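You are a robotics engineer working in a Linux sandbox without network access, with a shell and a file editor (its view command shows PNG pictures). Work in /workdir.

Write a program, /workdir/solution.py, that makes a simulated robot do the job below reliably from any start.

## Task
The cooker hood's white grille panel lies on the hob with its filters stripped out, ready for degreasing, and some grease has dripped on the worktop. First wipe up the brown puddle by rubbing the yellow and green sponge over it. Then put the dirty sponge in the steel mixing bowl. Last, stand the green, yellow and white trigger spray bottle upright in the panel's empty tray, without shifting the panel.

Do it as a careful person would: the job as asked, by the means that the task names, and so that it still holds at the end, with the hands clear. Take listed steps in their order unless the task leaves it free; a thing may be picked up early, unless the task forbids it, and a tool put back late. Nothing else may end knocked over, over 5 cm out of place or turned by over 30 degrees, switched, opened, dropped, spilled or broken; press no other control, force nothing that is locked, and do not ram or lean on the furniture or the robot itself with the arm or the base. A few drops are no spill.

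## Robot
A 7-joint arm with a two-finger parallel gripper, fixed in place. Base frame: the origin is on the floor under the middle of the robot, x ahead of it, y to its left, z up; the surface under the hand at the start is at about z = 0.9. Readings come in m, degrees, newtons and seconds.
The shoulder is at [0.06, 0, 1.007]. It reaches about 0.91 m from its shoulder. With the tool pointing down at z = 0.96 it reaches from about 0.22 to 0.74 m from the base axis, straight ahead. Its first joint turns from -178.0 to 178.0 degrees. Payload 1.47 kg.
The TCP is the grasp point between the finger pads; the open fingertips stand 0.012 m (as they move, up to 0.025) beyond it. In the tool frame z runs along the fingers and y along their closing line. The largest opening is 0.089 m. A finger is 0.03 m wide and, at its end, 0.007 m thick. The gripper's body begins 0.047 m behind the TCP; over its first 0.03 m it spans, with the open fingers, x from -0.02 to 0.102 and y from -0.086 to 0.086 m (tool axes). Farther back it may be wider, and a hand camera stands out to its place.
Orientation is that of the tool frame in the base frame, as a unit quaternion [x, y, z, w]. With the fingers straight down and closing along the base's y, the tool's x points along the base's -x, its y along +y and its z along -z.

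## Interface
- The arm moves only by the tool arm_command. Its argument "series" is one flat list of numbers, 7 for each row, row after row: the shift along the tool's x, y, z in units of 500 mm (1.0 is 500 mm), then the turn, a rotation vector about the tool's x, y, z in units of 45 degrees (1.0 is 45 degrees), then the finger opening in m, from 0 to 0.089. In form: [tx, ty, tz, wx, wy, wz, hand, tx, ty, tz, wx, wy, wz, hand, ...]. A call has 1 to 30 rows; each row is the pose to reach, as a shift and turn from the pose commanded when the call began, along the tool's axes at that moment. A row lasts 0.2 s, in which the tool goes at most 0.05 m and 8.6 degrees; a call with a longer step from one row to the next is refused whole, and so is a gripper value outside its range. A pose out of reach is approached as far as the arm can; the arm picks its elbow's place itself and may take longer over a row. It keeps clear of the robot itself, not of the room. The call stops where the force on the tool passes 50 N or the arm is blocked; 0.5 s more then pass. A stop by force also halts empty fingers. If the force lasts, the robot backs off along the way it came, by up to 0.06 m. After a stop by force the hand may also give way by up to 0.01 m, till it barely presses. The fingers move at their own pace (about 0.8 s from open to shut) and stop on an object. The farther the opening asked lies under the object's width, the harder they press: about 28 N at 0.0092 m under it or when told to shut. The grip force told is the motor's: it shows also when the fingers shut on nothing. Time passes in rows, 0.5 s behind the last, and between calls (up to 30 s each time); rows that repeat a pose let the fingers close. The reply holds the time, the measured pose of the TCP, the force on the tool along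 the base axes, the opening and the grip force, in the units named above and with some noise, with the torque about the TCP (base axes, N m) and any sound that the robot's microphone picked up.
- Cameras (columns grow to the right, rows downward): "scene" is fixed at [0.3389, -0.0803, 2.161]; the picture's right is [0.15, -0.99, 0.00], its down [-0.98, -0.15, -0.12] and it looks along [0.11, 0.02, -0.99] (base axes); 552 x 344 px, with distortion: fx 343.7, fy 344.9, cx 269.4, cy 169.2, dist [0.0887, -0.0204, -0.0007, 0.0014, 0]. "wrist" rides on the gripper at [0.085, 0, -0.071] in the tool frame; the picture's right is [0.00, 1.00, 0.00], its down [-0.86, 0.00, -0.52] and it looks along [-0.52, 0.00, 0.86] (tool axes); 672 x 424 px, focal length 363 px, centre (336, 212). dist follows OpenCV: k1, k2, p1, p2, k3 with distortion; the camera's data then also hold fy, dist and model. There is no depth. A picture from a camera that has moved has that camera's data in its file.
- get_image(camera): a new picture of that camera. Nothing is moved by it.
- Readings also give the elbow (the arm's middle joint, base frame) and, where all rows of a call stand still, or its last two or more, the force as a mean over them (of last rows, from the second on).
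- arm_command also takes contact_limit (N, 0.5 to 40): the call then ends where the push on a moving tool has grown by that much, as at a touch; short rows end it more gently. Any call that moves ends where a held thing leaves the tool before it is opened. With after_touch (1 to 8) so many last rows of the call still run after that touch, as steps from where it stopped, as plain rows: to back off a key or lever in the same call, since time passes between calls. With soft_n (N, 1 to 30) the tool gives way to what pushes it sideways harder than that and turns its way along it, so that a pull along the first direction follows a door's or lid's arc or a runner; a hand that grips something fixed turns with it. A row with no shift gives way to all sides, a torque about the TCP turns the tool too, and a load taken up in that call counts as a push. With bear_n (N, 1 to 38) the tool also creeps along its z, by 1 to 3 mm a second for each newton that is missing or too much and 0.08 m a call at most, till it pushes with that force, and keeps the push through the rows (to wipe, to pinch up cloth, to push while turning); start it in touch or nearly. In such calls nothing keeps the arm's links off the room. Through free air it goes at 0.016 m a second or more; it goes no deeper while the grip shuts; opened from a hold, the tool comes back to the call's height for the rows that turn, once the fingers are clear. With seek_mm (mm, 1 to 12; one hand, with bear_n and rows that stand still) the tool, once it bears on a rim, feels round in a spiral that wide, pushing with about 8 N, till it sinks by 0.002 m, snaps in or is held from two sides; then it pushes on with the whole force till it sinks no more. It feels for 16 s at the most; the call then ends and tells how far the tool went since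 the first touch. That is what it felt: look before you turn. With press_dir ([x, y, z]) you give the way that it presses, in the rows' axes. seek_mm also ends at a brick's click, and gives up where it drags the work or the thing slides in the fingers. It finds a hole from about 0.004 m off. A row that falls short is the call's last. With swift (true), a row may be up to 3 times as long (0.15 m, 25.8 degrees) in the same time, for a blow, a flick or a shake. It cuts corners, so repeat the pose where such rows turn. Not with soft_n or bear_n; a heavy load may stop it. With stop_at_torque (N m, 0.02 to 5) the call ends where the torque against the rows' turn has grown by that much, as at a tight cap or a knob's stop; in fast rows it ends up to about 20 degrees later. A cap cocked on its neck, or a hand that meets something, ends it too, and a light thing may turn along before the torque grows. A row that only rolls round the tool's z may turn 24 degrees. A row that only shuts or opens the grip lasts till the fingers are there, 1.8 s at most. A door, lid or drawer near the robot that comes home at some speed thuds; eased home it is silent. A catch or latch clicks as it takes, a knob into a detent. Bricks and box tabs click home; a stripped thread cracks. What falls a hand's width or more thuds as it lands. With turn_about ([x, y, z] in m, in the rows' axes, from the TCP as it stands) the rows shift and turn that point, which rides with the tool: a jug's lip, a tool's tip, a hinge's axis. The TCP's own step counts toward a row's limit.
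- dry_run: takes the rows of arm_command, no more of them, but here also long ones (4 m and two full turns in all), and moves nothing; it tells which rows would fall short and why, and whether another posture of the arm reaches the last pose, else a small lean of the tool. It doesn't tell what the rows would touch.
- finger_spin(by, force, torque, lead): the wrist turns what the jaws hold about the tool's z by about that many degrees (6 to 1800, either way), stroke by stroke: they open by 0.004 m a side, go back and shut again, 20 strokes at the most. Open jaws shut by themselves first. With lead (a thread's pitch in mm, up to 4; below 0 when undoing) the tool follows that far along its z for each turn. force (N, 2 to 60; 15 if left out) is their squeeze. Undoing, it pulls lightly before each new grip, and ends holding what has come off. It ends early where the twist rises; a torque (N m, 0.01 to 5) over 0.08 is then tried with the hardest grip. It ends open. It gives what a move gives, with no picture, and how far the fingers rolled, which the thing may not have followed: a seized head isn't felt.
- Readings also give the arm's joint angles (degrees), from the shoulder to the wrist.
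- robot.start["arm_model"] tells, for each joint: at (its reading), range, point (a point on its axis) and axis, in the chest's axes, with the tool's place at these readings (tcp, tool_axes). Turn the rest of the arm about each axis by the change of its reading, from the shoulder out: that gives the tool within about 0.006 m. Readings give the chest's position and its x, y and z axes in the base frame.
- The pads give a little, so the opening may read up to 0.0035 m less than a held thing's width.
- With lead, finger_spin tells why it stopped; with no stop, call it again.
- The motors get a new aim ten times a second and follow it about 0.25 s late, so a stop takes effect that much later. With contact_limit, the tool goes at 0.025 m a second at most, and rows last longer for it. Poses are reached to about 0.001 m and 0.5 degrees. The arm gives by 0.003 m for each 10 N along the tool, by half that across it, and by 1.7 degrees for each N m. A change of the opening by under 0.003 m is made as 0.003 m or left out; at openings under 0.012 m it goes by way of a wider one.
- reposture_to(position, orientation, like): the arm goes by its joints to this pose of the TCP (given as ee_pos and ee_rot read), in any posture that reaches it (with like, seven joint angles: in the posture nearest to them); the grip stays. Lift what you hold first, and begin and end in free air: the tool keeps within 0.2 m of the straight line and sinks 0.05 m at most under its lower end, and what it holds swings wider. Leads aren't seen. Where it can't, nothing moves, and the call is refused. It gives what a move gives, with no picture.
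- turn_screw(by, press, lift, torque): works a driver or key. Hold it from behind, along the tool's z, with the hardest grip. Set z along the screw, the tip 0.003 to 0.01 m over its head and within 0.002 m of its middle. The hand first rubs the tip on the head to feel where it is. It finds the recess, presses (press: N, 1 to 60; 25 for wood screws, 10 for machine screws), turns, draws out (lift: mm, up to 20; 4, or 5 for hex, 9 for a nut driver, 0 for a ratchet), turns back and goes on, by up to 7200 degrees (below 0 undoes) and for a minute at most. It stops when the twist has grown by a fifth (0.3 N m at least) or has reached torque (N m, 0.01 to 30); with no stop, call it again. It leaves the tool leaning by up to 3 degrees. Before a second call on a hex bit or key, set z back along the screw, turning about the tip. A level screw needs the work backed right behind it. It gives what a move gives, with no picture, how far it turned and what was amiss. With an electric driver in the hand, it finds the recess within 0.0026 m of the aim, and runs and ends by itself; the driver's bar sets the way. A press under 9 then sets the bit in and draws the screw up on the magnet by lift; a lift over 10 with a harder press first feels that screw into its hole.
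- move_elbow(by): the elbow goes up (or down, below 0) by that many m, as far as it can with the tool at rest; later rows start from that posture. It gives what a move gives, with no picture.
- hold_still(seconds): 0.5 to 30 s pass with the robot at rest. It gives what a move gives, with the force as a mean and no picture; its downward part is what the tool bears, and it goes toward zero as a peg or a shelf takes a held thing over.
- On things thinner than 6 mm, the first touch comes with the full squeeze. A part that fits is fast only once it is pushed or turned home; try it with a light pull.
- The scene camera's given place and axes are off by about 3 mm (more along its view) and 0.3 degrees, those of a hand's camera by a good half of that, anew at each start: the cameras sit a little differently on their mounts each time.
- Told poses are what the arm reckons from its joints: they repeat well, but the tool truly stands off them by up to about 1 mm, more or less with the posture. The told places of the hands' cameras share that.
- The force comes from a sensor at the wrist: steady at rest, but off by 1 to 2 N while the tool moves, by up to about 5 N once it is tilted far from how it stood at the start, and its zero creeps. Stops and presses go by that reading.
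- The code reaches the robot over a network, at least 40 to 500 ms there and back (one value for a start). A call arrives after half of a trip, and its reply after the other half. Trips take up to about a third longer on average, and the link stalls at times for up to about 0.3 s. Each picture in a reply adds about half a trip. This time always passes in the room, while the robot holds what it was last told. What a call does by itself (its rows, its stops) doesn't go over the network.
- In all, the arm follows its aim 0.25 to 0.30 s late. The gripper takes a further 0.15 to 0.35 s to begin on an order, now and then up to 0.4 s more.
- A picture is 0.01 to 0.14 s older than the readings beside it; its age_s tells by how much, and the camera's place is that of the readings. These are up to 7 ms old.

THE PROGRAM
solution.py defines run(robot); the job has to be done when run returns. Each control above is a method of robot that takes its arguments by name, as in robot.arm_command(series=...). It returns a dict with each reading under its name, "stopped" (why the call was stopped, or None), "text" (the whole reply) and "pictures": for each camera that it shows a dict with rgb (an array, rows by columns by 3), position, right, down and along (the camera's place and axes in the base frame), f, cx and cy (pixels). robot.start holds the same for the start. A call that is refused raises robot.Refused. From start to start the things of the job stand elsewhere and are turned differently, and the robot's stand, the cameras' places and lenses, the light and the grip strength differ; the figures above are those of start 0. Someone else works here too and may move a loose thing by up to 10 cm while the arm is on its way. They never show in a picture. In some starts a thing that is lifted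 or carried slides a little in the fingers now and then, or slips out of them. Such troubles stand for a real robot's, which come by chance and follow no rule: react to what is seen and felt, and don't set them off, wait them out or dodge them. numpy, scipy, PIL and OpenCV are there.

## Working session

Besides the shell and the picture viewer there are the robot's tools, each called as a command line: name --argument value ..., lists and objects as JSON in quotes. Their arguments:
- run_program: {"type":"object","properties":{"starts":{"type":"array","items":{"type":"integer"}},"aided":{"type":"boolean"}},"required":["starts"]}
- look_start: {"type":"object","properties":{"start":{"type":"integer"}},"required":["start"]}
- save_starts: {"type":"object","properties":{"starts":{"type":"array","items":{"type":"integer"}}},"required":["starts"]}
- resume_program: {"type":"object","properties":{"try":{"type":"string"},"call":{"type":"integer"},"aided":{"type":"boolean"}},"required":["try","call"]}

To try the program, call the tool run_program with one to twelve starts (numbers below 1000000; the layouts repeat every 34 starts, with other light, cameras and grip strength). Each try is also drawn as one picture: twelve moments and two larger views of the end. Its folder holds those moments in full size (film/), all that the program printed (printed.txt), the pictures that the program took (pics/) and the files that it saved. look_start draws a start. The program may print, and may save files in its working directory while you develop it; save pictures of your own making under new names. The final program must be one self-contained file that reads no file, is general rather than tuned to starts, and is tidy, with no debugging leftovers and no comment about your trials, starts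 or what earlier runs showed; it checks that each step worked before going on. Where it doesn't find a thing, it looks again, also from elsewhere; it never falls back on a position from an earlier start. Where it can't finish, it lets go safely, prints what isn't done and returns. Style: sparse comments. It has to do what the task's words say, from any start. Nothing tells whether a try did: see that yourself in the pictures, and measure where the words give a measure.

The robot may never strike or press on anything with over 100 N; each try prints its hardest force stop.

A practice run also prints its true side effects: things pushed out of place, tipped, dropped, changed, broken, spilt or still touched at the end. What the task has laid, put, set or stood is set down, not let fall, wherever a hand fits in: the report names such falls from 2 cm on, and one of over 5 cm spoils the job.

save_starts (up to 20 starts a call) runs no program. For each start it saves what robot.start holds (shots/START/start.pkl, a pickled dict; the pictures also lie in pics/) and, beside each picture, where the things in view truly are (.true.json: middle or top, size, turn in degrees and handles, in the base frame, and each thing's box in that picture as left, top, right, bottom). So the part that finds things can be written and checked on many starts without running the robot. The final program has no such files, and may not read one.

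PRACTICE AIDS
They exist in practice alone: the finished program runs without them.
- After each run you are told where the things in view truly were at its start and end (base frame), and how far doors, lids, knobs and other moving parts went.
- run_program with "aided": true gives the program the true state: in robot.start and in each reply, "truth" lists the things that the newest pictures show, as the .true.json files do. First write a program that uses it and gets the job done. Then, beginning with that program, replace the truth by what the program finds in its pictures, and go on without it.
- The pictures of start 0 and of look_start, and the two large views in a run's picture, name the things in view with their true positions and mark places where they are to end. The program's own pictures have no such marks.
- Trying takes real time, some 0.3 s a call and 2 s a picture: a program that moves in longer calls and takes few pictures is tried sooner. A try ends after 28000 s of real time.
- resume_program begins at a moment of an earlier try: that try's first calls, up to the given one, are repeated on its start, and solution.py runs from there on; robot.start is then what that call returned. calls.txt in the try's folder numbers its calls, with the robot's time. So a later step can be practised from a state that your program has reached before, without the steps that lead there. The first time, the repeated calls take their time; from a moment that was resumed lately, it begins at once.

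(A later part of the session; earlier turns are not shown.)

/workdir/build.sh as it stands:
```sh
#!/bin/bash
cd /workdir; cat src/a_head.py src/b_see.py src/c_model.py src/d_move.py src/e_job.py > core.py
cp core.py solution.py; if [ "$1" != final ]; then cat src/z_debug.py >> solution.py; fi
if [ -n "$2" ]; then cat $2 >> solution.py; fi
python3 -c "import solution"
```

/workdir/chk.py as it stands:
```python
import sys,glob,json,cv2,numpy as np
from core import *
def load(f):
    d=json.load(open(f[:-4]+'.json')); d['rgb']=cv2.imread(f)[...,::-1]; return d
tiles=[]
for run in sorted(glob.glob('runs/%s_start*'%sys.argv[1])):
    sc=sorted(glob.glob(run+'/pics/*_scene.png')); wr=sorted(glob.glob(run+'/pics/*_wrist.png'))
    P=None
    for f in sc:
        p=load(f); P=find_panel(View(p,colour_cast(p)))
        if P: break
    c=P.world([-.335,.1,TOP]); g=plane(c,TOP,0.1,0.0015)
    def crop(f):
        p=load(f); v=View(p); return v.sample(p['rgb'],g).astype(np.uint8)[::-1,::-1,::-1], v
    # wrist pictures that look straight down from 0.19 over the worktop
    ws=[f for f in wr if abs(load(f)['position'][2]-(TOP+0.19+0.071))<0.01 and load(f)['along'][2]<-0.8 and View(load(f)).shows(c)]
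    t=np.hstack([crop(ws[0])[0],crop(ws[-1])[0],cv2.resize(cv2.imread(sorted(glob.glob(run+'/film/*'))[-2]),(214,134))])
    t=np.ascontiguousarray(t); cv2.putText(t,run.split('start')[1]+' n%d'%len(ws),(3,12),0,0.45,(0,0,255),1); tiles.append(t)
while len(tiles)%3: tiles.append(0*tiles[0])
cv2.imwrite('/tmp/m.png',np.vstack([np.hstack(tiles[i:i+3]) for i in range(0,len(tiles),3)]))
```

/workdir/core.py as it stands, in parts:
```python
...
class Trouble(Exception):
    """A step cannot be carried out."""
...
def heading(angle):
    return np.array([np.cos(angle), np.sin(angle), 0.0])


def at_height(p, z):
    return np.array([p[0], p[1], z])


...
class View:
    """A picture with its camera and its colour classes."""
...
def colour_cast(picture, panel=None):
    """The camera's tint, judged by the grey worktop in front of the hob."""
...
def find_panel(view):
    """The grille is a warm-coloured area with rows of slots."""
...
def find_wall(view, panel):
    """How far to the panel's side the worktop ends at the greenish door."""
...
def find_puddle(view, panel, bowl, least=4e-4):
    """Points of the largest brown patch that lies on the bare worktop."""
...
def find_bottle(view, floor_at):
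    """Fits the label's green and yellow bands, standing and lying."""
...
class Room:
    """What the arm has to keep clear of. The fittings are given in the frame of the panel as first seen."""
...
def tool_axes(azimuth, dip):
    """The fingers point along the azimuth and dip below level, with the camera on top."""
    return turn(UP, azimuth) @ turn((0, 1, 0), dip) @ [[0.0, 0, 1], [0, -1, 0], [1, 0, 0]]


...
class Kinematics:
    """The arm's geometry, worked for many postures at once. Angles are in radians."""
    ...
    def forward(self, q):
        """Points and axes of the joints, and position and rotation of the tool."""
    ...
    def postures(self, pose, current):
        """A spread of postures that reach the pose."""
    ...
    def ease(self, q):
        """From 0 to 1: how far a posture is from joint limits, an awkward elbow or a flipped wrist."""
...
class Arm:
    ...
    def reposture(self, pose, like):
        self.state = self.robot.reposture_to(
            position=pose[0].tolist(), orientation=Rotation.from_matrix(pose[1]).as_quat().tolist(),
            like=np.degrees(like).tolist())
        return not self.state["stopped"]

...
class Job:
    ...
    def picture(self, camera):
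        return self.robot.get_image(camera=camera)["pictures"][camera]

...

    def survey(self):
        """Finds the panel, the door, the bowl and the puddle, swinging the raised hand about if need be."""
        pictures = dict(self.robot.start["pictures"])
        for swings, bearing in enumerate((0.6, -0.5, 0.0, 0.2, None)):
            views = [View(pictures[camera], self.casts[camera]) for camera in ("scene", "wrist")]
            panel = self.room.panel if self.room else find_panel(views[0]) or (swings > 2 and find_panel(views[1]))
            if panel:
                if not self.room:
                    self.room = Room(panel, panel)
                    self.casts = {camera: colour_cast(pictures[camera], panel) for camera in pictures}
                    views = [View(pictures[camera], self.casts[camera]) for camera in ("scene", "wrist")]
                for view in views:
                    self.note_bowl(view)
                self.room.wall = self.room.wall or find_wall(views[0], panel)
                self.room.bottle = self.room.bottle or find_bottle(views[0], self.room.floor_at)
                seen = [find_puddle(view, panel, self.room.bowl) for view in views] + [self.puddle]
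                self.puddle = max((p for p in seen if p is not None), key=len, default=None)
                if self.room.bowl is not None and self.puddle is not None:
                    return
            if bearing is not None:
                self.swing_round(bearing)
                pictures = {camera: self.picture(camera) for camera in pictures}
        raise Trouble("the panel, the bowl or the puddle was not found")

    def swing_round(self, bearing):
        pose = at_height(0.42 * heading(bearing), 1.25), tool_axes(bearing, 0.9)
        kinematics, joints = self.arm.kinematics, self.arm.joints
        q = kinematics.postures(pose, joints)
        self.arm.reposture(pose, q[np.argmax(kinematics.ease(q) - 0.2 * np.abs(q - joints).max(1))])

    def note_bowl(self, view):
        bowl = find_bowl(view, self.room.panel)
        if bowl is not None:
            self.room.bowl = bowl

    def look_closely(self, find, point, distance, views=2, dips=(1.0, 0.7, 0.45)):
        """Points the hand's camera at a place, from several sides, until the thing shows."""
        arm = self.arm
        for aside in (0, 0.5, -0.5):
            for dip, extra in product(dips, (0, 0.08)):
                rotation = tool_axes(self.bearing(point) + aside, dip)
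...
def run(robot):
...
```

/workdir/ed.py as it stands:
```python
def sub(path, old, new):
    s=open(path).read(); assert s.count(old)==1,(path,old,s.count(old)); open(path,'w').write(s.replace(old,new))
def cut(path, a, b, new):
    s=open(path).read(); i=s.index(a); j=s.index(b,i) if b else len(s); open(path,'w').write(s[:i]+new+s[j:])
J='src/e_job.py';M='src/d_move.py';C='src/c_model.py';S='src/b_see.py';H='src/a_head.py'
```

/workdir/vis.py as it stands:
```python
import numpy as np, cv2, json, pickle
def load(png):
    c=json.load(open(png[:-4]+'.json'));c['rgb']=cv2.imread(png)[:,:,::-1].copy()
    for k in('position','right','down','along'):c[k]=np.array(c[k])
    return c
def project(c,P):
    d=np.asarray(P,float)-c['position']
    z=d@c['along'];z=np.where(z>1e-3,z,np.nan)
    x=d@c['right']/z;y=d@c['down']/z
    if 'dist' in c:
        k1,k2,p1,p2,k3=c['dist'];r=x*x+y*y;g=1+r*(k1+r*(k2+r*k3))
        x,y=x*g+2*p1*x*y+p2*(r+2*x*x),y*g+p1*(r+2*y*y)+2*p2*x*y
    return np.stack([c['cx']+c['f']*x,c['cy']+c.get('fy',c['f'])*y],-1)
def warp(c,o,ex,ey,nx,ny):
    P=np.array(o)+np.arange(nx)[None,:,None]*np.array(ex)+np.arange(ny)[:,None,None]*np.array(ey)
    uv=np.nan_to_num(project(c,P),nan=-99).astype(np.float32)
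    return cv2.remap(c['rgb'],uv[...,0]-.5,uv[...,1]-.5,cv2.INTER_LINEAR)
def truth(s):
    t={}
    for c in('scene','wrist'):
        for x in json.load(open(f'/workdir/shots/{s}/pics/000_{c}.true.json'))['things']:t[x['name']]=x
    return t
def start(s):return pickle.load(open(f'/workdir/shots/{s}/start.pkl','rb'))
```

```bash
cd /workdir && python3 - <<'E'
from ed import *
cut(J,'    def survey(self):','    def note_bowl','''    def survey(self):
        """Finds the panel, the door, the bowl and the puddle, swinging the raised hand about if need be."""
        first = pictures = self.robot.start["pictures"]

        def views():
            return [View(pictures[camera], self.casts[camera]) for camera in ("scene", "wrist")]

        for swings, bearing in enumerate(2 * (0.6, -0.5, 0.0, 0.25) + (None,)):
            if not self.room:
                scene, wrist = views()
                panel = find_panel(scene) or (swings > 1 and find_panel(wrist))
                if panel:
                    self.room = Room(panel, panel)
                    self.casts = {camera: colour_cast(first[camera], panel) for camera in first}
            if self.room and self.note_worktop(*views()):
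                return
            if bearing is not None:
                self.swing_round(bearing)
                pictures = {camera: self.picture(camera) for camera in first}
        raise Trouble("the panel, the bowl or the puddle was not found")

    def swing_round(self, bearing):
        """The camera looks ahead for the panel, or else down at the worktop."""
        reach, z, dip = (0.42, 1.25, 0.9) if self.room else (0.4, 1.28, 0.55)
        pose = at_height(reach * heading(bearing), z), tool_axes(bearing, dip)
        kinematics, joints = self.arm.kinematics, self.arm.joints
        q = kinematics.postures(pose, joints)
        with suppress(self.robot.Refused):
            self.arm.reposture(pose, q[np.argmax(kinematics.ease(q) - 0.2 * np.abs(q - joints).max(1))])

    def note_worktop(self, scene, wrist):
        """Tells whether the bowl and the puddle are both known by now."""
        room = self.room
        self.note_bowl(scene)
        self.note_bowl(wrist)
        room.wall = room.wall or find_wall(scene, room.panel)
        room.bottle = room.bottle or find_bottle(scene, room.floor_at)
        seen = [find_puddle(view, room.panel, room.bowl) for view in (scene, wrist)] + [self.puddle]
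        self.puddle = max((points for points in seen if points is not None), key=len, default=None)
        return room.bowl is not None and self.puddle is not None

''')
E
cat > t_blind.py <<'E'


_job_run = _run
def _blind(robot):
    def wash(p):
        p = dict(p); p['rgb'] = np.full_like(np.asarray(p['rgb']), 250); return p
    robot.start = dict(robot.start); robot.start['pictures'] = dict(robot.start['pictures'], scene=wash(robot.start['pictures']['scene']))
    real = Job.picture
    Job.picture = lambda s, c: wash(real(s, c)) if c == 'scene' else real(s, c)
    _job_run(robot)
_run = _blind
E
./build.sh dbg t_blind.py; (timeout 300 python3 - wrist panel < tsee.py) 2>&1 | cut -c1-300 | sed 's/missing \[.*/missing .../'; python3 - <<'E'
from core import *
from vis import start
k=Kinematics(start(0)); j=np.radians(start(0)['joint angles'])
for b in (0.6,-0.5,0,0.25):
    q=k.postures((at_height(.4*heading(b),1.28),tool_axes(b,.55)),j); i=np.argmax(k.ease(q)-.2*np.abs(q-j).max(1)); print(len(q),k.ease(q)[i].round(2),np.degrees(q[i]).round(),k.forward(q)[0][i,3].round(2))
E
```

```text
panel t 0.18 missing ...
  med [-1.1 -4.5 -1.2] sd [ 2.3 21.5  2.2]
  bad [(0, [0, -30, 1]), (11, [-1, -28, -1]), (20, [-4, -88, -2]), (35, [-1, 72, -4]), (58, [1, -77, 0]), (60, [0, -23, 0]), (72, [-3, -48, -1]), (2002, [-3, -47, -2])]
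53 0.99 [  6. -63.  17. 136.  34.  49. -21.] [-0.18 -0.01  1.19]
52 1.0 [-51. -59.   7. 137.  27.  47. -24.] [-0.08  0.18  1.2 ]
53 1.0 [-28. -63.  12. 137.  32.  50. -24.] [-0.15  0.12  1.19]
53 1.0 [-10. -63.  13. 137.  29.  49. -20.] [-0.17  0.05  1.19]
```

run_program --starts '[1056,1049,1045,1024]'

```text
start 1056: the program ran to its end; ended at 160 s after 84 calls; force stops 0; side effects: none; picture: runs/042_start1056/film.png
truly, at the start (base frame, m): sponge middle [0.495, 0.661, 0.916]; steel mixing bowl middle [0.46, 0.07, 0.962], turned -90.0 degrees; degreaser spray bottle middle [0.749, -0.302, 1.019], turned -78.0 degrees; grille panel tray top [0.81, 0.25, 0.947], turned -90.0 degrees
truly, at the end (base frame, m): sponge middle [0.45, 0.064, 0.923]; steel mixing bowl middle [0.46, 0.07, 0.962], turned -90.0 degrees; degreaser spray bottle middle [0.796, 0.254, 1.067], turned -36.0 degrees; grille panel tray top [0.81, 0.25, 0.947], turned -90.0 degrees; spray trigger middle [0.776, 0.268, 1.153], turned to -0.0 degrees (shut 0.0, open 20.0); small burner cap middle [0.735, 0.172, 0.924], turned -90.0 degrees; large burner cap middle [0.735, 0.385, 0.924], turned -90.0 degrees; hood grille panel middle [0.832, 0.25, 0.998], turned -90.0 degrees; right pan support middle [0.849, 0.167, 0.925], turned -90.0 degrees; left pan support middle [0.85, 0.384, 0.925], turned -90.0 degrees; front left knob middle [0.665, -0.012, 0.92], turned to 0.0 degrees (shut 0.0, open 170.0); medium burner cap middle [0.96, 0.172, 0.924], turned -90.0 degrees; medium burner cap middle [0.96, 0.385, 0.924], turned -90.0 degrees; back right knob middle [0.899, -0.012, 0.92], turned to 0.0 degrees (shut 0.0, open 170.0); right slide bolt middle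 [1.039, 0.494, 1.038], slid to 0.0 (shut 0.0, open 0.012); left slide bolt middle [1.039, 0.006, 1.038], slid to 0.0 (shut 0.0, open 0.012)
truly, parts that move: spray trigger turns from 0 (shut) to 20 (open) degrees: -0 at the start, -0 to -0 on the way, -0 at the end; front left knob turns from 0 (shut) to 170 (open) degrees: 0 at the start, 0 to 0 on the way, 0 at the end; oven mode dial turns from 0 (shut) to 270 (open) degrees: 0 at the start, 0 to 0 on the way, 0 at the end; top drawer unit drawer slides from 0 (shut) to 475 (open) mm: 0 at the start, 0 to 0 on the way, 0 at the end; second drawer unit drawer slides from 0 (shut) to 475 (open) mm: 0 at the start, 0 to 0 on the way, 0 at the end; oven temperature dial turns from 0 (shut) to 260 (open) degrees: 0 at the start, 0 to 0 on the way, 0 at the end; kitchen door turns from 0 (shut) to 90 (open) degrees: 90 at the start, 90 to 90 on the way, 90 at the end; front right knob turns from 0 (shut) to 170 (open) degrees: 0 at the start, 0 to 0 on the way, 0 at the end

start 1049: the program ran to its end; ended at 126 s after 65 calls; force stops 0; side effects: none; picture: runs/042_start1049/film.png
truly, at the start (base frame, m): sponge middle [0.704, 0.038, 0.916]; steel mixing bowl middle [0.247, -0.395, 0.962], turned -45.0 degrees; degreaser spray bottle middle [0.29, -0.823, 1.019], turned -61.0 degrees; grille panel tray top [0.679, -0.467, 0.947], turned -135.0 degrees
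truly, at the end (base frame, m): sponge middle [0.236, -0.388, 0.924]; steel mixing bowl middle [0.247, -0.395, 0.962], turned -45.0 degrees; degreaser spray bottle middle [0.669, -0.464, 1.067], turned -30.0 degrees; grille panel tray top [0.679, -0.467, 0.947], turned -135.0 degrees; spray trigger middle [0.647, -0.452, 1.153], turned to -0.0 degrees (shut 0.0, open 20.0); hood grille panel middle [0.694, -0.482, 0.998], turned -135.0 degrees; right pan support middle [0.647, -0.553, 0.925], turned -135.0 degrees; large burner cap middle [0.721, -0.318, 0.924], turned -135.0 degrees; left pan support middle [0.802, -0.4, 0.925], turned -135.0 degrees; medium burner cap middle [0.73, -0.628, 0.924], turned -135.0 degrees; back right knob middle [0.557, -0.715, 0.92], turned to 0.0 degrees (shut 0.0, open 170.0); medium burner cap middle [0.88, -0.477, 0.924], turned -135.0 degrees; left slide bolt middle [0.668, -0.801, 1.038], slid to 0.0 (shut 0.0, open 0.012)
truly, parts that move: oven mode dial turns from 0 (shut) to 270 (open) degrees: 0 at the start, 0 to 0 on the way, 0 at the end; top drawer unit drawer slides from 0 (shut) to 475 (open) mm: 0 at the start, 0 to 0 on the way, 0 at the end; second drawer unit drawer slides from 0 (shut) to 475 (open) mm: 0 at the start, 0 to 0 on the way, 0 at the end; oven temperature dial turns from 0 (shut) to 260 (open) degrees: 0 at the start, 0 to 0 on the way, 0 at the end; kitchen door turns from 0 (shut) to 90 (open) degrees: 90 at the start, 90 to 90 on the way, 90 at the end; front left knob turns from 0 (shut) to 170 (open) degrees: 0 at the start, 0 to 0 on the way, 0 at the end; front right knob turns from 0 (shut) to 170 (open) degrees: 0 at the start, 0 to 0 on the way, 0 at the end; back left knob turns from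 0 (shut) to 170 (open) degrees: 0 at the start, 0 to 0 on the way, 0 at the end

start 1045: the program ran to its end; ended at 138 s after 88 calls; force stops 0; side effects: none; picture: runs/042_start1045/film.png
truly, at the start (base frame, m): sponge middle [0.783, 0.079, 0.916]; steel mixing bowl middle [0.309, -0.216, 0.962], turned -43.0 degrees; degreaser spray bottle middle [0.437, -0.669, 1.019], turned 126.0 degrees; grille panel tray top [0.82, -0.255, 0.947], turned -135.0 degrees
truly, at the end (base frame, m): sponge middle [0.295, -0.203, 0.927]; steel mixing bowl middle [0.309, -0.216, 0.962], turned -43.0 degrees; degreaser spray bottle middle [0.787, -0.241, 1.067], turned 177.0 degrees; small burner cap middle [0.712, -0.257, 0.924], turned -135.0 degrees; spray trigger middle [0.812, -0.242, 1.153], turned to -0.0 degrees (shut 0.0, open 20.0); hood grille panel middle [0.836, -0.27, 0.998], turned -135.0 degrees; right pan support middle [0.789, -0.341, 0.925], turned -135.0 degrees; large burner cap middle [0.863, -0.106, 0.924], turned -135.0 degrees; left pan support middle [0.944, -0.188, 0.925], turned -135.0 degrees; medium burner cap middle [0.871, -0.416, 0.924], turned -135.0 degrees; back right knob middle [0.698, -0.503, 0.92], turned to 0.0 degrees (shut 0.0, open 170.0); medium burner cap middle [1.022, -0.265, 0.924], turned -135.0 degrees; left slide bolt middle [0.809, -0.589, 1.038], slid to -0.0 (shut 0.0, open 0.012)
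truly, parts that move: front left knob turns from 0 (shut) to 170 (open) degrees: 0 at the start, 0 to 0 on the way, 0 at the end; front right knob turns from 0 (shut) to 170 (open) degrees: 0 at the start, 0 to 0 on the way, 0 at the end; oven mode dial turns from 0 (shut) to 270 (open) degrees: 0 at the start, 0 to 0 on the way, 0 at the end; oven temperature dial turns from 0 (shut) to 260 (open) degrees: 0 at the start, 0 to 0 on the way, 0 at the end; kitchen door turns from 0 (shut) to 90 (open) degrees: 90 at the start, 90 to 90 on the way, 90 at the end; back left knob turns from 0 (shut) to 170 (open) degrees: 0 at the start, 0 to 0 on the way, 0 at the end; back right knob turns from 0 (shut) to 170 (open) degrees: 0 at the start, 0 to 0 on the way, 0 at the end; spray trigger turns from 0 (shut) to 20 (open) degrees: -0 at the start, -0 to -0 on the way, -0 at the end

start 1024: the program ran to its end; ended at 125 s after 70 calls; force stops 0; side effects: none; picture: runs/042_start1024/film.png
truly, at the start (base frame, m): sponge middle [0.493, 0.358, 0.916]; steel mixing bowl middle [0.419, -0.245, 0.962], turned 176.0 degrees; degreaser spray bottle middle [0.651, -0.544, 1.019], turned -103.0 degrees; grille panel tray top [0.81, 0.0, 0.947], turned -90.0 degrees
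truly, at the end (base frame, m): sponge middle [0.403, -0.254, 0.926]; steel mixing bowl middle [0.419, -0.245, 0.962], turned 176.0 degrees; degreaser spray bottle middle [0.801, 0.001, 1.067], turned -39.0 degrees; grille panel tray top [0.81, 0.0, 0.947], turned -90.0 degrees; spray trigger middle [0.782, 0.016, 1.153], turned to -0.0 degrees (shut 0.0, open 20.0); large burner cap middle [0.735, 0.135, 0.924], turned -90.0 degrees; small burner cap middle [0.735, -0.078, 0.924], turned -90.0 degrees; hood grille panel middle [0.832, 0.0, 0.998], turned -90.0 degrees; left pan support middle [0.85, 0.134, 0.925], turned -90.0 degrees; right pan support middle [0.848, -0.083, 0.925], turned -90.0 degrees; medium burner cap middle [0.96, 0.135, 0.924], turned -90.0 degrees; medium burner cap middle [0.96, -0.078, 0.924], turned -90.0 degrees; front right knob middle [0.743, -0.262, 0.92], turned to 0.0 degrees (shut 0.0, open 170.0); back left knob middle [0.821, -0.262, 0.92], turned to 0.0 degrees (shut 0.0, open 170.0); back right knob middle [0.899, -0.262, 0.92], turned to 0.0 degrees (shut 0.0, open 170.0); right slide bolt middle [1.039, 0.244, 1.038], slid to 0.0 (shut 0.0, open 0.012)
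truly, parts that move: fan speed slider slides from 0 (shut) to 45 (open) mm: 0 at the start, 0 to 0 on the way, 0 at the end; hood light switch slides from 0 (shut) to 20 (open) mm: 20 at the start, 20 to 20 on the way, 20 at the end; oven mode dial turns from 0 (shut) to 270 (open) degrees: 0 at the start, 0 to 0 on the way, 0 at the end; top drawer unit drawer slides from 0 (shut) to 475 (open) mm: 0 at the start, 0 to 0 on the way, 0 at the end; second drawer unit drawer slides from 0 (shut) to 475 (open) mm: 0 at the start, 0 to 0 on the way, 0 at the end; spray trigger turns from 0 (shut) to 20 (open) degrees: -0 at the start, -0 to -0 on the way, -0 at the end; front left knob turns from 0 (shut) to 170 (open) degrees: 0 at the start, 0 to 0 on the way, 0 at the end; front right knob turns from 0 (shut) to 170 (open) degrees: 0 at the start, 0 to 0 on the way, 0 at the end
```

```bash
cd /workdir && for d in runs/042_start*; do echo $(basename $d) $(grep 'find_panel -> P' $d/log.txt | head -1 | cut -c20-90) '|' $(grep find_grease $d/log.txt | sed 's/.*-> //' | tr '\n' ',') trouble $(grep -c TROUBLE $d/log.txt) refused $(grep -c REFUSED $d/log.txt); done; for d in runs/036_start*; do echo $(basename $d) $(awk '{printf "%s", ($4=="get_image")?"i":($4=="reposture_to")?"R":"a"}' $d/calls.txt); done; python3 - <<'E'
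import glob,cv2,numpy as np
def row(run,n0,n1):
    fs=sorted(glob.glob(f'runs/{run}/pics/*_wrist.png'))[n0:n1]
    out=[]
    for f in fs:
        i=cv2.resize(cv2.imread(f),(252,159))[::-1,::-1].copy(); cv2.putText(i,run[-4:]+' '+f.split('/')[-1][:3],(3,12),0,0.45,(0,0,255),1); out.append(i)
    while len(out)<6: out.append(0*out[0])
    return np.hstack(out)
cv2.imwrite('/tmp/m.png',np.vstack([row('036_start1048',-6,None),row('034_start1028',-6,None),row('035_start1046',-6,None)]))
E
```

```text
042_start1024 Panel(centre=([ 0.808, -0.004, 0.947]), yaw=(-0.007836627002109423)) | 1685 pts,0 pts, trouble 0 refused 2
042_start1045 Panel(centre=([ 0.819, -0.252, 0.947]), yaw=(-0.785797743837751)) | 1379 pts,0 pts, trouble 0 refused 1
042_start1049 Panel(centre=([ 0.674, -0.467, 0.947]), yaw=(-0.7868666297338816)) | 1566 pts,0 pts, trouble 0 refused 1
042_start1056 Panel(centre=([0.803, 0.249, 0.947]), yaw=(-0.0025727384695726774)) | 1670 pts,0 pts, trouble 0 refused 0
036_start1047 iiaiaaaaaaiiaaaaaaaaaaiiiaiaaaiiiiaiaiaaiaaiaaiaaaaaii
036_start1048 iiRiaaaaaaiiaaaaaaaaaiiiaiaaaiiiiaiaiaaiaaiaaiaaiaaaaaaaii
036_start1049 iiaaiaaaaaaiiaaaaaaaaaiiiaiaaaiiiiaaiaiaaiaaiaaiaaaaaii
036_start1050 iiaiaaaaaaiiaaaaaaaaaiiiaiaaaiiiiRiaiaaiaaiaaiaaaaaii
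036_start1051 iiaiaaaaaiiaiaiaaaaaaiiaaaaaaaaaiiiaiaaaiiiiaiaiaaiaaiaaiaaaaaii
036_start1052 iiaiaaaaaaiiaaaaaaaaaiiiaiaaaiiiiaiaiaaiaaiaaiaaaaaii
036_start1053 iiaiaaaaaaiiRaaaaaaaaiiiaiaaaiiiiaiaiaaiaaiaaiaaaaaaii
036_start1054 iiaaiaaaaaaiiaaaaaaaaaiiiaiaaaiiiiRiaiaaiaaiaaiaaaaaii
036_start1055 iiaiaaaaaaiiaaaaaaaaaiiiaiaaaiiiiaiaiaaiaaiaaiaaaaaii
036_start1056 RiiRiiRiiRii
036_start1057 iiaiaaaaaiiaiRiaaaaaaiiaaaaaaaaaiiiaiaaaiiiiRiaiaaiaaiaaiaaaaaii
```

View /tmp/m.png

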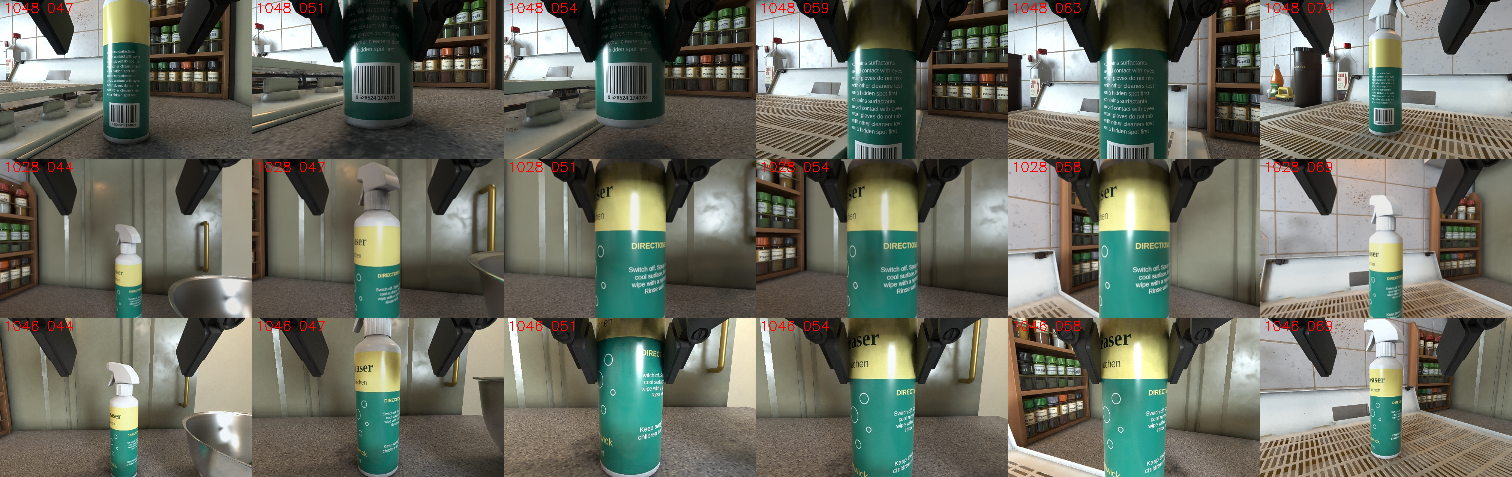

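```bash
cd /workdir && ./build.sh final && cmp core.py solution.py && md5sum solution.py && awk 'length>116' solution.py | wc -l
```

```text
6c6f13407795d15b7a6870e707e858bb  solution.py
0
```

run_program --starts '[1056,2020,2036,2066,2089,2099,2090,2031]'

```text
start 1056: the program ran to its end; ended at 130 s after 64 calls; force stops 0; side effects: none; picture: runs/043_start1056/film.png
truly, at the start (base frame, m): sponge middle [0.495, 0.661, 0.916]; steel mixing bowl middle [0.46, 0.07, 0.962], turned -90.0 degrees; degreaser spray bottle middle [0.749, -0.302, 1.019], turned -78.0 degrees; grille panel tray top [0.81, 0.25, 0.947], turned -90.0 degrees
truly, at the end (base frame, m): sponge middle [0.449, 0.058, 0.925]; steel mixing bowl middle [0.46, 0.07, 0.962], turned -90.0 degrees; degreaser spray bottle middle [0.798, 0.243, 1.067], turned -45.0 degrees; grille panel tray top [0.81, 0.25, 0.947], turned -90.0 degrees; spray trigger middle [0.781, 0.26, 1.153], turned to -0.0 degrees (shut 0.0, open 20.0); small burner cap middle [0.735, 0.172, 0.924], turned -90.0 degrees; large burner cap middle [0.735, 0.385, 0.924], turned -90.0 degrees; hood grille panel middle [0.832, 0.25, 0.998], turned -90.0 degrees; right pan support middle [0.849, 0.167, 0.925], turned -90.0 degrees; left pan support middle [0.85, 0.384, 0.925], turned -90.0 degrees; front left knob middle [0.665, -0.012, 0.92], turned to 0.0 degrees (shut 0.0, open 170.0); medium burner cap middle [0.96, 0.172, 0.924], turned -90.0 degrees; back left knob middle [0.821, -0.012, 0.92], turned to 0.0 degrees (shut 0.0, open 170.0); medium burner cap middle [0.96, 0.385, 0.924], turned -90.0 degrees; back right knob middle [0.899, -0.012, 0.92], turned to 0.0 degrees (shut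 0.0, open 170.0); left slide bolt middle [1.039, 0.006, 1.038], slid to -0.0 (shut 0.0, open 0.012)
truly, parts that move: oven mode dial turns from 0 (shut) to 270 (open) degrees: 0 at the start, 0 to 0 on the way, 0 at the end; top drawer unit drawer slides from 0 (shut) to 475 (open) mm: 0 at the start, 0 to 0 on the way, 0 at the end; second drawer unit drawer slides from 0 (shut) to 475 (open) mm: 0 at the start, 0 to 0 on the way, 0 at the end; oven temperature dial turns from 0 (shut) to 260 (open) degrees: 0 at the start, 0 to 0 on the way, 0 at the end; front left knob turns from 0 (shut) to 170 (open) degrees: 0 at the start, 0 to 0 on the way, 0 at the end; spray trigger turns from 0 (shut) to 20 (open) degrees: -0 at the start, -0 to -0 on the way, -0 at the end; kitchen door turns from 0 (shut) to 90 (open) degrees: 90 at the start, 90 to 90 on the way, 90 at the end; back right knob turns from 0 (shut) to 170 (open) degrees: 0 at the start, 0 to 0 on the way, 0 at the end

start 2020: the program ran to its end; ended at 117 s after 56 calls; force stops 0; side effects: none; picture: runs/043_start2020/film.png
truly, at the start (base frame, m): sponge middle [0.325, 0.302, 0.916]; steel mixing bowl middle [0.381, -0.278, 0.962], turned 5.0 degrees; degreaser spray bottle middle [0.619, -0.581, 1.019], turned -56.0 degrees; grille panel tray top [0.76, -0.05, 0.947], turned -90.0 degrees
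truly, at the end (base frame, m): sponge middle [0.369, -0.276, 0.923]; steel mixing bowl middle [0.381, -0.278, 0.962], turned 5.0 degrees; degreaser spray bottle middle [0.751, -0.042, 1.067], turned 11.0 degrees; grille panel tray top [0.76, -0.05, 0.947], turned -90.0 degrees; spray trigger middle [0.727, -0.047, 1.153], turned to -0.0 degrees (shut 0.0, open 20.0); hood grille panel middle [0.782, -0.05, 0.998], turned -90.0 degrees; small burner cap middle [0.685, -0.128, 0.924], turned -90.0 degrees; left pan support middle [0.8, 0.084, 0.925], turned -90.0 degrees; right pan support middle [0.798, -0.133, 0.925], turned -90.0 degrees; medium burner cap middle [0.91, 0.085, 0.924], turned -90.0 degrees; medium burner cap middle [0.91, -0.128, 0.924], turned -90.0 degrees; front right knob middle [0.693, -0.312, 0.92], turned to 0.0 degrees (shut 0.0, open 170.0); back left knob middle [0.771, -0.312, 0.92], turned to 0.0 degrees (shut 0.0, open 170.0); chilli oil bottle middle [1.013, 0.268, 1.044], turned -86.0 degrees
truly, parts that move: oven mode dial turns from 0 (shut) to 270 (open) degrees: 0 at the start, 0 to 0 on the way, 0 at the end; top drawer unit drawer slides from 0 (shut) to 475 (open) mm: 0 at the start, 0 to 0 on the way, 0 at the end; oven temperature dial turns from 0 (shut) to 260 (open) degrees: 0 at the start, 0 to 0 on the way, 0 at the end; kitchen door turns from 0 (shut) to 90 (open) degrees: 90 at the start, 90 to 90 on the way, 90 at the end; spray trigger turns from 0 (shut) to 20 (open) degrees: -0 at the start, -0 to -0 on the way, -0 at the end; front right knob turns from 0 (shut) to 170 (open) degrees: 0 at the start, 0 to 0 on the way, 0 at the end; back left knob turns from 0 (shut) to 170 (open) degrees: 0 at the start, 0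 to 0 on the way, 0 at the end; back right knob turns from 0 (shut) to 170 (open) degrees: 0 at the start, 0 to 0 on the way, 0 at the end

start 2036: the program ran to its end; ended at 104 s after 54 calls; force stops 0; side effects: none; picture: runs/043_start2036/film.png
truly, at the start (base frame, m): sponge middle [0.405, 0.415, 0.916]; steel mixing bowl middle [0.385, -0.143, 0.962], turned -10.0 degrees; degreaser spray bottle middle [0.755, -0.385, 1.019], turned 170.0 degrees; grille panel tray top [0.76, 0.0, 0.947], turned -90.0 degrees; large burner cap middle [0.685, 0.135, 0.924], turned -90.0 degrees; oven mode dial middle [0.247, 0.142, 0.806], turned to 0.0 degrees (shut 0.0, open 270.0)
truly, at the end (base frame, m): sponge middle [0.371, -0.146, 0.925]; steel mixing bowl middle [0.385, -0.143, 0.962], turned -10.0 degrees; degreaser spray bottle middle [0.767, 0.004, 1.067], turned -160.0 degrees; grille panel tray top [0.76, 0.0, 0.947], turned -90.0 degrees; right pan support middle [0.798, -0.083, 0.925], turned -90.0 degrees; hood grille panel middle [0.782, 0.0, 0.998], turned -90.0 degrees; large burner cap middle [0.685, 0.135, 0.924], turned -90.0 degrees; medium burner cap middle [0.91, -0.078, 0.924], turned -90.0 degrees; left pan support middle [0.8, 0.134, 0.925], turned -90.0 degrees; medium burner cap middle [0.91, 0.135, 0.924], turned -90.0 degrees
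truly, parts that move: oven mode dial turns from 0 (shut) to 270 (open) degrees: 0 at the start, 0 to 0 on the way, 0 at the end; top drawer unit drawer slides from 0 (shut) to 475 (open) mm: 0 at the start, 0 to 0 on the way, 0 at the end; second drawer unit drawer slides from 0 (shut) to 475 (open) mm: 0 at the start, 0 to 0 on the way, 0 at the end; kitchen door turns from 0 (shut) to 90 (open) degrees: 90 at the start, 90 to 90 on the way, 90 at the end; front left knob turns from 0 (shut) to 170 (open) degrees: 0 at the start, 0 to 0 on the way, 0 at the end; front right knob turns from 0 (shut) to 170 (open) degrees: 0 at the start, 0 to 0 on the way, 0 at the end; back left knob turns from 0 (shut) to 170 (open) degrees: 0 at the start, 0 to 0 on the way, 0 at the end; back right knob turns from 0 (shut) to 170 (open) degrees: 0 at the start, 0 to 0 on the way, 0 at the end

start 2066: the program ran to its end; ended at 130 s after 57 calls; force stops 0; side effects: none; picture: runs/043_start2066/film.png
truly, at the start (base frame, m): sponge middle [0.352, 0.189, 0.916]; steel mixing bowl middle [0.44, -0.292, 0.962], turned -5.0 degrees; degreaser spray bottle middle [0.672, -0.381, 1.019], turned 137.0 degrees; grille panel tray top [0.81, 0.0, 0.947], turned -90.0 degrees; oven mode dial middle [0.297, 0.142, 0.806], turned to 0.0 degrees (shut 0.0, open 270.0)
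truly, at the end (base frame, m): sponge middle [0.428, -0.299, 0.924]; steel mixing bowl middle [0.44, -0.292, 0.962], turned -5.0 degrees; degreaser spray bottle middle [0.819, -0.005, 1.067], turned -163.0 degrees; grille panel tray top [0.81, 0.0, 0.947], turned -90.0 degrees; spray trigger middle [0.842, 0.003, 1.153], turned to -0.0 degrees (shut 0.0, open 20.0); large burner cap middle [0.735, 0.135, 0.924], turned -90.0 degrees; hood grille panel middle [0.832, 0.0, 0.998], turned -90.0 degrees; small burner cap middle [0.735, -0.078, 0.924], turned -90.0 degrees; left pan support middle [0.85, 0.134, 0.925], turned -90.0 degrees; right pan support middle [0.848, -0.083, 0.925], turned -90.0 degrees; medium burner cap middle [0.96, 0.135, 0.924], turned -90.0 degrees; medium burner cap middle [0.96, -0.078, 0.924], turned -90.0 degrees; front left knob middle [0.665, -0.262, 0.92], turned to 0.0 degrees (shut 0.0, open 170.0); front right knob middle [0.743, -0.262, 0.92], turned to 0.0 degrees (shut 0.0, open 170.0); back left knob middle [0.821, -0.262, 0.92], turned to 0.0 degrees (shut 0.0, open 170.0); back right knob middle [0.899, -0.262, 0.92], turned to 0.0 degrees (shut 0.0, open 170.0)
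truly, parts that move: oven mode dial turns from 0 (shut) to 270 (open) degrees: 0 at the start, 0 to 0 on the way, 0 at the end; oven temperature dial turns from 0 (shut) to 260 (open) degrees: 0 at the start, 0 to 0 on the way, 0 at the end; front left knob turns from 0 (shut) to 170 (open) degrees: 0 at the start, 0 to 0 on the way, 0 at the end; front right knob turns from 0 (shut) to 170 (open) degrees: 0 at the start, 0 to 0 on the way, 0 at the end; back left knob turns from 0 (shut) to 170 (open) degrees: 0 at the start, 0 to 0 on the way, 0 at the end; kitchen door turns from 0 (shut) to 90 (open) degrees: 90 at the start, 90 to 90 on the way, 90 at the end; back right knob turns from 0 (shut) to 170 (open) degrees: 0 at the start, 0 to 0 on the way, 0 at the end; left slide bolt slides from 0 (shut) to 12 (open) mm: 0 at the start, 0 to 0 on the way, -0 at the end

start 2089: the program ran to its end; ended at 102 s after 53 calls; force stops 0; side effects: none; picture: runs/043_start2089/film.png
truly, at the start (base frame, m): sponge middle [0.492, 0.346, 0.916]; steel mixing bowl middle [0.405, -0.21, 0.962], turned -86.0 degrees; degreaser spray bottle middle [0.532, -0.575, 1.019], turned 155.0 degrees; grille panel tray top [0.76, 0.0, 0.947], turned -90.0 degrees
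truly, at the end (base frame, m): sponge middle [0.393, -0.206, 0.924]; steel mixing bowl middle [0.405, -0.21, 0.962], turned -86.0 degrees; degreaser spray bottle middle [0.767, -0.001, 1.067], turned -129.0 degrees; grille panel tray top [0.76, 0.0, 0.947], turned -90.0 degrees; spray trigger middle [0.782, 0.018, 1.153], turned to -0.0 degrees (shut 0.0, open 20.0); small burner cap middle [0.685, -0.078, 0.924], turned -90.0 degrees; hood grille panel middle [0.782, 0.0, 0.998], turned -90.0 degrees; left pan support middle [0.8, 0.134, 0.925], turned -90.0 degrees; right pan support middle [0.798, -0.083, 0.925], turned -90.0 degrees; medium burner cap middle [0.91, 0.135, 0.924], turned -90.0 degrees; medium burner cap middle [0.91, -0.078, 0.924], turned -90.0 degrees; front right knob middle [0.693, -0.262, 0.92], turned to 0.0 degrees (shut 0.0, open 170.0); back left knob middle [0.771, -0.262, 0.92], turned to 0.0 degrees (shut 0.0, open 170.0); back right knob middle [0.849, -0.262, 0.92], turned to 0.0 degrees (shut 0.0, open 170.0)
truly, parts that move: top drawer unit drawer slides from 0 (shut) to 475 (open) mm: 0 at the start, 0 to 0 on the way, 0 at the end; oven mode dial turns from 0 (shut) to 270 (open) degrees: 0 at the start, 0 to 0 on the way, 0 at the end; second drawer unit drawer slides from 0 (shut) to 475 (open) mm: 0 at the start, 0 to 0 on the way, 0 at the end; oven temperature dial turns from 0 (shut) to 260 (open) degrees: 0 at the start, 0 to 0 on the way, 0 at the end; kitchen door turns from 0 (shut) to 90 (open) degrees: 90 at the start, 90 to 90 on the way, 90 at the end; spray trigger turns from 0 (shut) to 20 (open) degrees: -0 at the start, -0 to -0 on the way, -0 at the end; front right knob turns from 0 (shut) to 170 (open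) degrees: 0 at the start, 0 to 0 on the way, 0 at the end; back left knob turns from 0 (shut) to 170 (open) degrees: 0 at the start, 0 to 0 on the way, 0 at the end

start 2099: the program ran to its end; ended at 162 s after 79 calls; force stops 0; side effects: none; picture: runs/043_start2099/film.png
truly, at the start (base frame, m): sponge middle [0.783, 0.079, 0.916]; steel mixing bowl middle [0.309, -0.216, 0.962], turned -43.0 degrees; degreaser spray bottle middle [0.437, -0.669, 1.019], turned 126.0 degrees; grille panel tray top [0.82, -0.254, 0.947], turned -135.0 degrees; oven temperature dial middle [0.317, -0.032, 0.806], turned to 0.0 degrees (shut 0.0, open 260.0); front left knob middle [0.533, -0.337, 0.92], turned to 0.0 degrees (shut 0.0, open 170.0)
truly, at the end (base frame, m): sponge middle [0.292, -0.205, 0.927]; steel mixing bowl middle [0.309, -0.216, 0.962], turned -43.0 degrees; degreaser spray bottle middle [0.745, -0.233, 1.067], turned 179.0 degrees; spray trigger middle [0.769, -0.233, 1.153], turned to -0.0 degrees (shut 0.0, open 20.0); small burner cap middle [0.712, -0.257, 0.924], turned -135.0 degrees; right pan support middle [0.789, -0.34, 0.925], turned -135.0 degrees; hood grille panel middle [0.836, -0.27, 0.998], turned -135.0 degrees; large burner cap middle [0.863, -0.106, 0.924], turned -135.0 degrees; back left knob middle [0.643, -0.447, 0.92], turned to 0.0 degrees (shut 0.0, open 170.0); left pan support middle [0.944, -0.188, 0.925], turned -135.0 degrees; back right knob middle [0.698, -0.503, 0.92], turned to 0.0 degrees (shut 0.0, open 170.0); medium burner cap middle [0.871, -0.416, 0.924], turned -135.0 degrees; oven temperature dial middle [0.317, -0.032, 0.806], turned to 0.0 degrees (shut 0.0, open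 260.0); medium burner cap middle [1.022, -0.265, 0.924], turned -135.0 degrees
truly, parts that move: oven temperature dial turns from 0 (shut) to 260 (open) degrees: 0 at the start, 0 to 0 on the way, 0 at the end; front left knob turns from 0 (shut) to 170 (open) degrees: 0 at the start, 0 to 0 on the way, 0 at the end; oven mode dial turns from 0 (shut) to 270 (open) degrees: 0 at the start, 0 to 0 on the way, 0 at the end; top drawer unit drawer slides from 0 (shut) to 475 (open) mm: 0 at the start, 0 to 0 on the way, 0 at the end; kitchen door turns from 0 (shut) to 90 (open) degrees: 90 at the start, 90 to 90 on the way, 90 at the end; spray trigger turns from 0 (shut) to 20 (open) degrees: -0 at the start, -0 to -0 on the way, -0 at the end; back left knob turns from 0 (shut) to 170 (open) degrees: 0 at the start, 0 to 0 on the way, 0 at the end; back right knob turns from 0 (shut) to 170 (open) degrees: 0 at the start, 0 to 0 on the way, 0 at the end

start 2090: the program ran to its end; ended at 108 s after 55 calls; force stops 0; side effects: none; picture: runs/043_start2090/film.png
truly, at the start (base frame, m): sponge middle [0.47, 0.455, 0.916]; steel mixing bowl middle [0.449, -0.053, 0.962], turned -180.0 degrees; degreaser spray bottle middle [0.652, -0.356, 1.019], turned 133.0 degrees; grille panel tray top [0.81, 0.05, 0.947], turned -90.0 degrees
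truly, at the end (base frame, m): sponge middle [0.43, -0.076, 0.929]; steel mixing bowl middle [0.447, -0.058, 0.962], turned -179.0 degrees; degreaser spray bottle middle [0.812, 0.039, 1.067], turned 167.0 degrees; grille panel tray top [0.81, 0.05, 0.947], turned -90.0 degrees; small burner cap middle [0.735, -0.028, 0.924], turned -90.0 degrees; spray trigger middle [0.835, 0.034, 1.153], turned to -0.0 degrees (shut 0.0, open 20.0); right pan support middle [0.848, -0.033, 0.925], turned -90.0 degrees; hood grille panel middle [0.832, 0.05, 0.998], turned -90.0 degrees; large burner cap middle [0.735, 0.185, 0.924], turned -90.0 degrees; left pan support middle [0.85, 0.184, 0.925], turned -90.0 degrees; medium burner cap middle [0.96, -0.028, 0.924], turned -90.0 degrees; medium burner cap middle [0.96, 0.185, 0.924], turned -90.0 degrees
truly, parts that move: top drawer unit drawer slides from 0 (shut) to 475 (open) mm: 0 at the start, 0 to 0 on the way, 0 at the end; oven mode dial turns from 0 (shut) to 270 (open) degrees: 0 at the start, 0 to 0 on the way, 0 at the end; second drawer unit drawer slides from 0 (shut) to 475 (open) mm: 0 at the start, 0 to 0 on the way, 0 at the end; oven temperature dial turns from 0 (shut) to 260 (open) degrees: 0 at the start, 0 to 0 on the way, 0 at the end; oven door turns from 0 (shut) to 88 (open) degrees: -0 at the start, -0 to -0 on the way, -0 at the end; kitchen door turns from 0 (shut) to 90 (open) degrees: 90 at the start, 90 to 90 on the way, 90 at the end; spray trigger turns from 0 (shut) to 20 (open) degrees: -0 at the start, -0 to -0 on the way, -0 at the end; front left knob turns from 0 (shut) to 170 (open) degrees: 0 at the start, 0 to 0 on the way, 0 at the end

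start 2031: the program ran to its end; ended at 129 s after 66 calls; force stops 0; side effects: none; picture: runs/043_start2031/film.png
truly, at the start (base frame, m): sponge middle [0.783, 0.079, 0.916]; steel mixing bowl middle [0.309, -0.216, 0.962], turned -43.0 degrees; degreaser spray bottle middle [0.437, -0.669, 1.019], turned 126.0 degrees; grille panel tray top [0.82, -0.255, 0.947], turned -135.0 degrees
truly, at the end (base frame, m): sponge middle [0.299, -0.204, 0.925]; steel mixing bowl middle [0.309, -0.216, 0.962], turned -43.0 degrees; degreaser spray bottle middle [0.838, -0.259, 1.067], turned -177.0 degrees; grille panel tray top [0.82, -0.255, 0.947], turned -135.0 degrees; small burner cap middle [0.712, -0.257, 0.924], turned -135.0 degrees; spray trigger middle [0.862, -0.258, 1.153], turned to -0.0 degrees (shut 0.0, open 20.0); hood grille panel middle [0.836, -0.27, 0.998], turned -135.0 degrees; large burner cap middle [0.863, -0.106, 0.924], turned -135.0 degrees; right pan support middle [0.789, -0.341, 0.925], turned -135.0 degrees; left pan support middle [0.944, -0.188, 0.925], turned -135.0 degrees; medium burner cap middle [0.871, -0.416, 0.924], turned -135.0 degrees; medium burner cap middle [1.022, -0.265, 0.924], turned -135.0 degrees; back right knob middle [0.698, -0.503, 0.92], turned to 0.0 degrees (shut 0.0, open 170.0); left slide bolt middle [0.809, -0.589, 1.038], slid to -0.0 (shut 0.0, open 0.012); right slide bolt middle [1.154, -0.244, 1.038], slid to 0.0 (shut 0.0, open 0.012)
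truly, parts that move: oven mode dial turns from 0 (shut) to 270 (open) degrees: 0 at the start, 0 to 0 on the way, 0 at the end; oven temperature dial turns from 0 (shut) to 260 (open) degrees: 0 at the start, 0 to 0 on the way, 0 at the end; kitchen door turns from 0 (shut) to 90 (open) degrees: 90 at the start, 90 to 90 on the way, 90 at the end; spray trigger turns from 0 (shut) to 20 (open) degrees: -0 at the start, -0 to -0 on the way, -0 at the end; back right knob turns from 0 (shut) to 170 (open) degrees: 0 at the start, 0 to 0 on the way, 0 at the end; left slide bolt slides from 0 (shut) to 12 (open) mm: -0 at the start, -0 to -0 on the way, -0 at the end; right slide bolt slides from 0 (shut) to 12 (open) mm: 0 at the start, 0 to 0 on the way, 0 at the end
```

```bash
cd /workdir && cat > seq.sh <<'E'
for d in runs/$1_start*; do echo $(basename $d) $(awk '{printf "%s", ($4=="get_image")?"i":($4=="reposture_to")?"R":"a"}' $d/calls.txt) $(cat $d/printed.txt); done
E
bash seq.sh 043; python3 - 043 < chk.py; python3 - <<'E'
import glob,cv2,numpy as np
m=cv2.imread('/tmp/m.png')
def row(run,n0,n1):
    fs=sorted(glob.glob(f'runs/{run}/pics/*_wrist.png'))[n0:n1]
    out=[]
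    for f in fs:
        i=cv2.resize(cv2.imread(f),(206,130))[::-1,::-1].copy(); cv2.putText(i,run[-4:]+' '+f.split('/')[-1][:3],(3,12),0,0.45,(0,0,255),1); out.append(i)
    r=np.hstack(out); return np.pad(r,((0,0),(0,m.shape[1]-r.shape[1]),(0,0)))
cv2.imwrite('/tmp/m.png',np.vstack([m,row('043_start2099',-7,None)]))
E
```

```text
043_start1056 iiaiaaaaaiiaiaiaaaaaaiiaaaaaaaaaiiiaiaaaiiiiaiaiaaiaaiaaiaaaaaii
043_start2020 iiaiiaiaaaaaaiiaaaaaaaaaiiiaiaaaiiiiaiaiaaiaaiaaiaaaaaii
043_start2031 iiaiaaaaaiiaiaiaaaaaaiiaaaaaaaaaiiiaiaaaiiiiaiaiaaiaaiaaiaaaaaaaii
043_start2036 iiaiaiaaaaaaiiaaaaaaaaaiiiaiaaaiiiiaiaiaaiaaiaaiaaaaii
043_start2066 iiaiaaaaaaiiaaaaaaaaaiiiaiaaaiiiiaiaiaiaiaaiaaiaaiaaaaaii
043_start2089 iiaiaaaaaaiiaaaaaaaaaiiiaiaaaiiiiRiaiaaiaaiaaiaaaaaii
043_start2090 iiaaiaaaaaaiiaaaaaaaaaiiiaiaaaiiiiaaiaiaaiaaiaaiaaaaaii
043_start2099 iiRiaaaaaiiaiaiaaaaaaiiaaaaaaaaaiiiaiaaaiiiiRiaiaaiaaiaaaiiRiaiaaiaaiaaiaaaaaii
```

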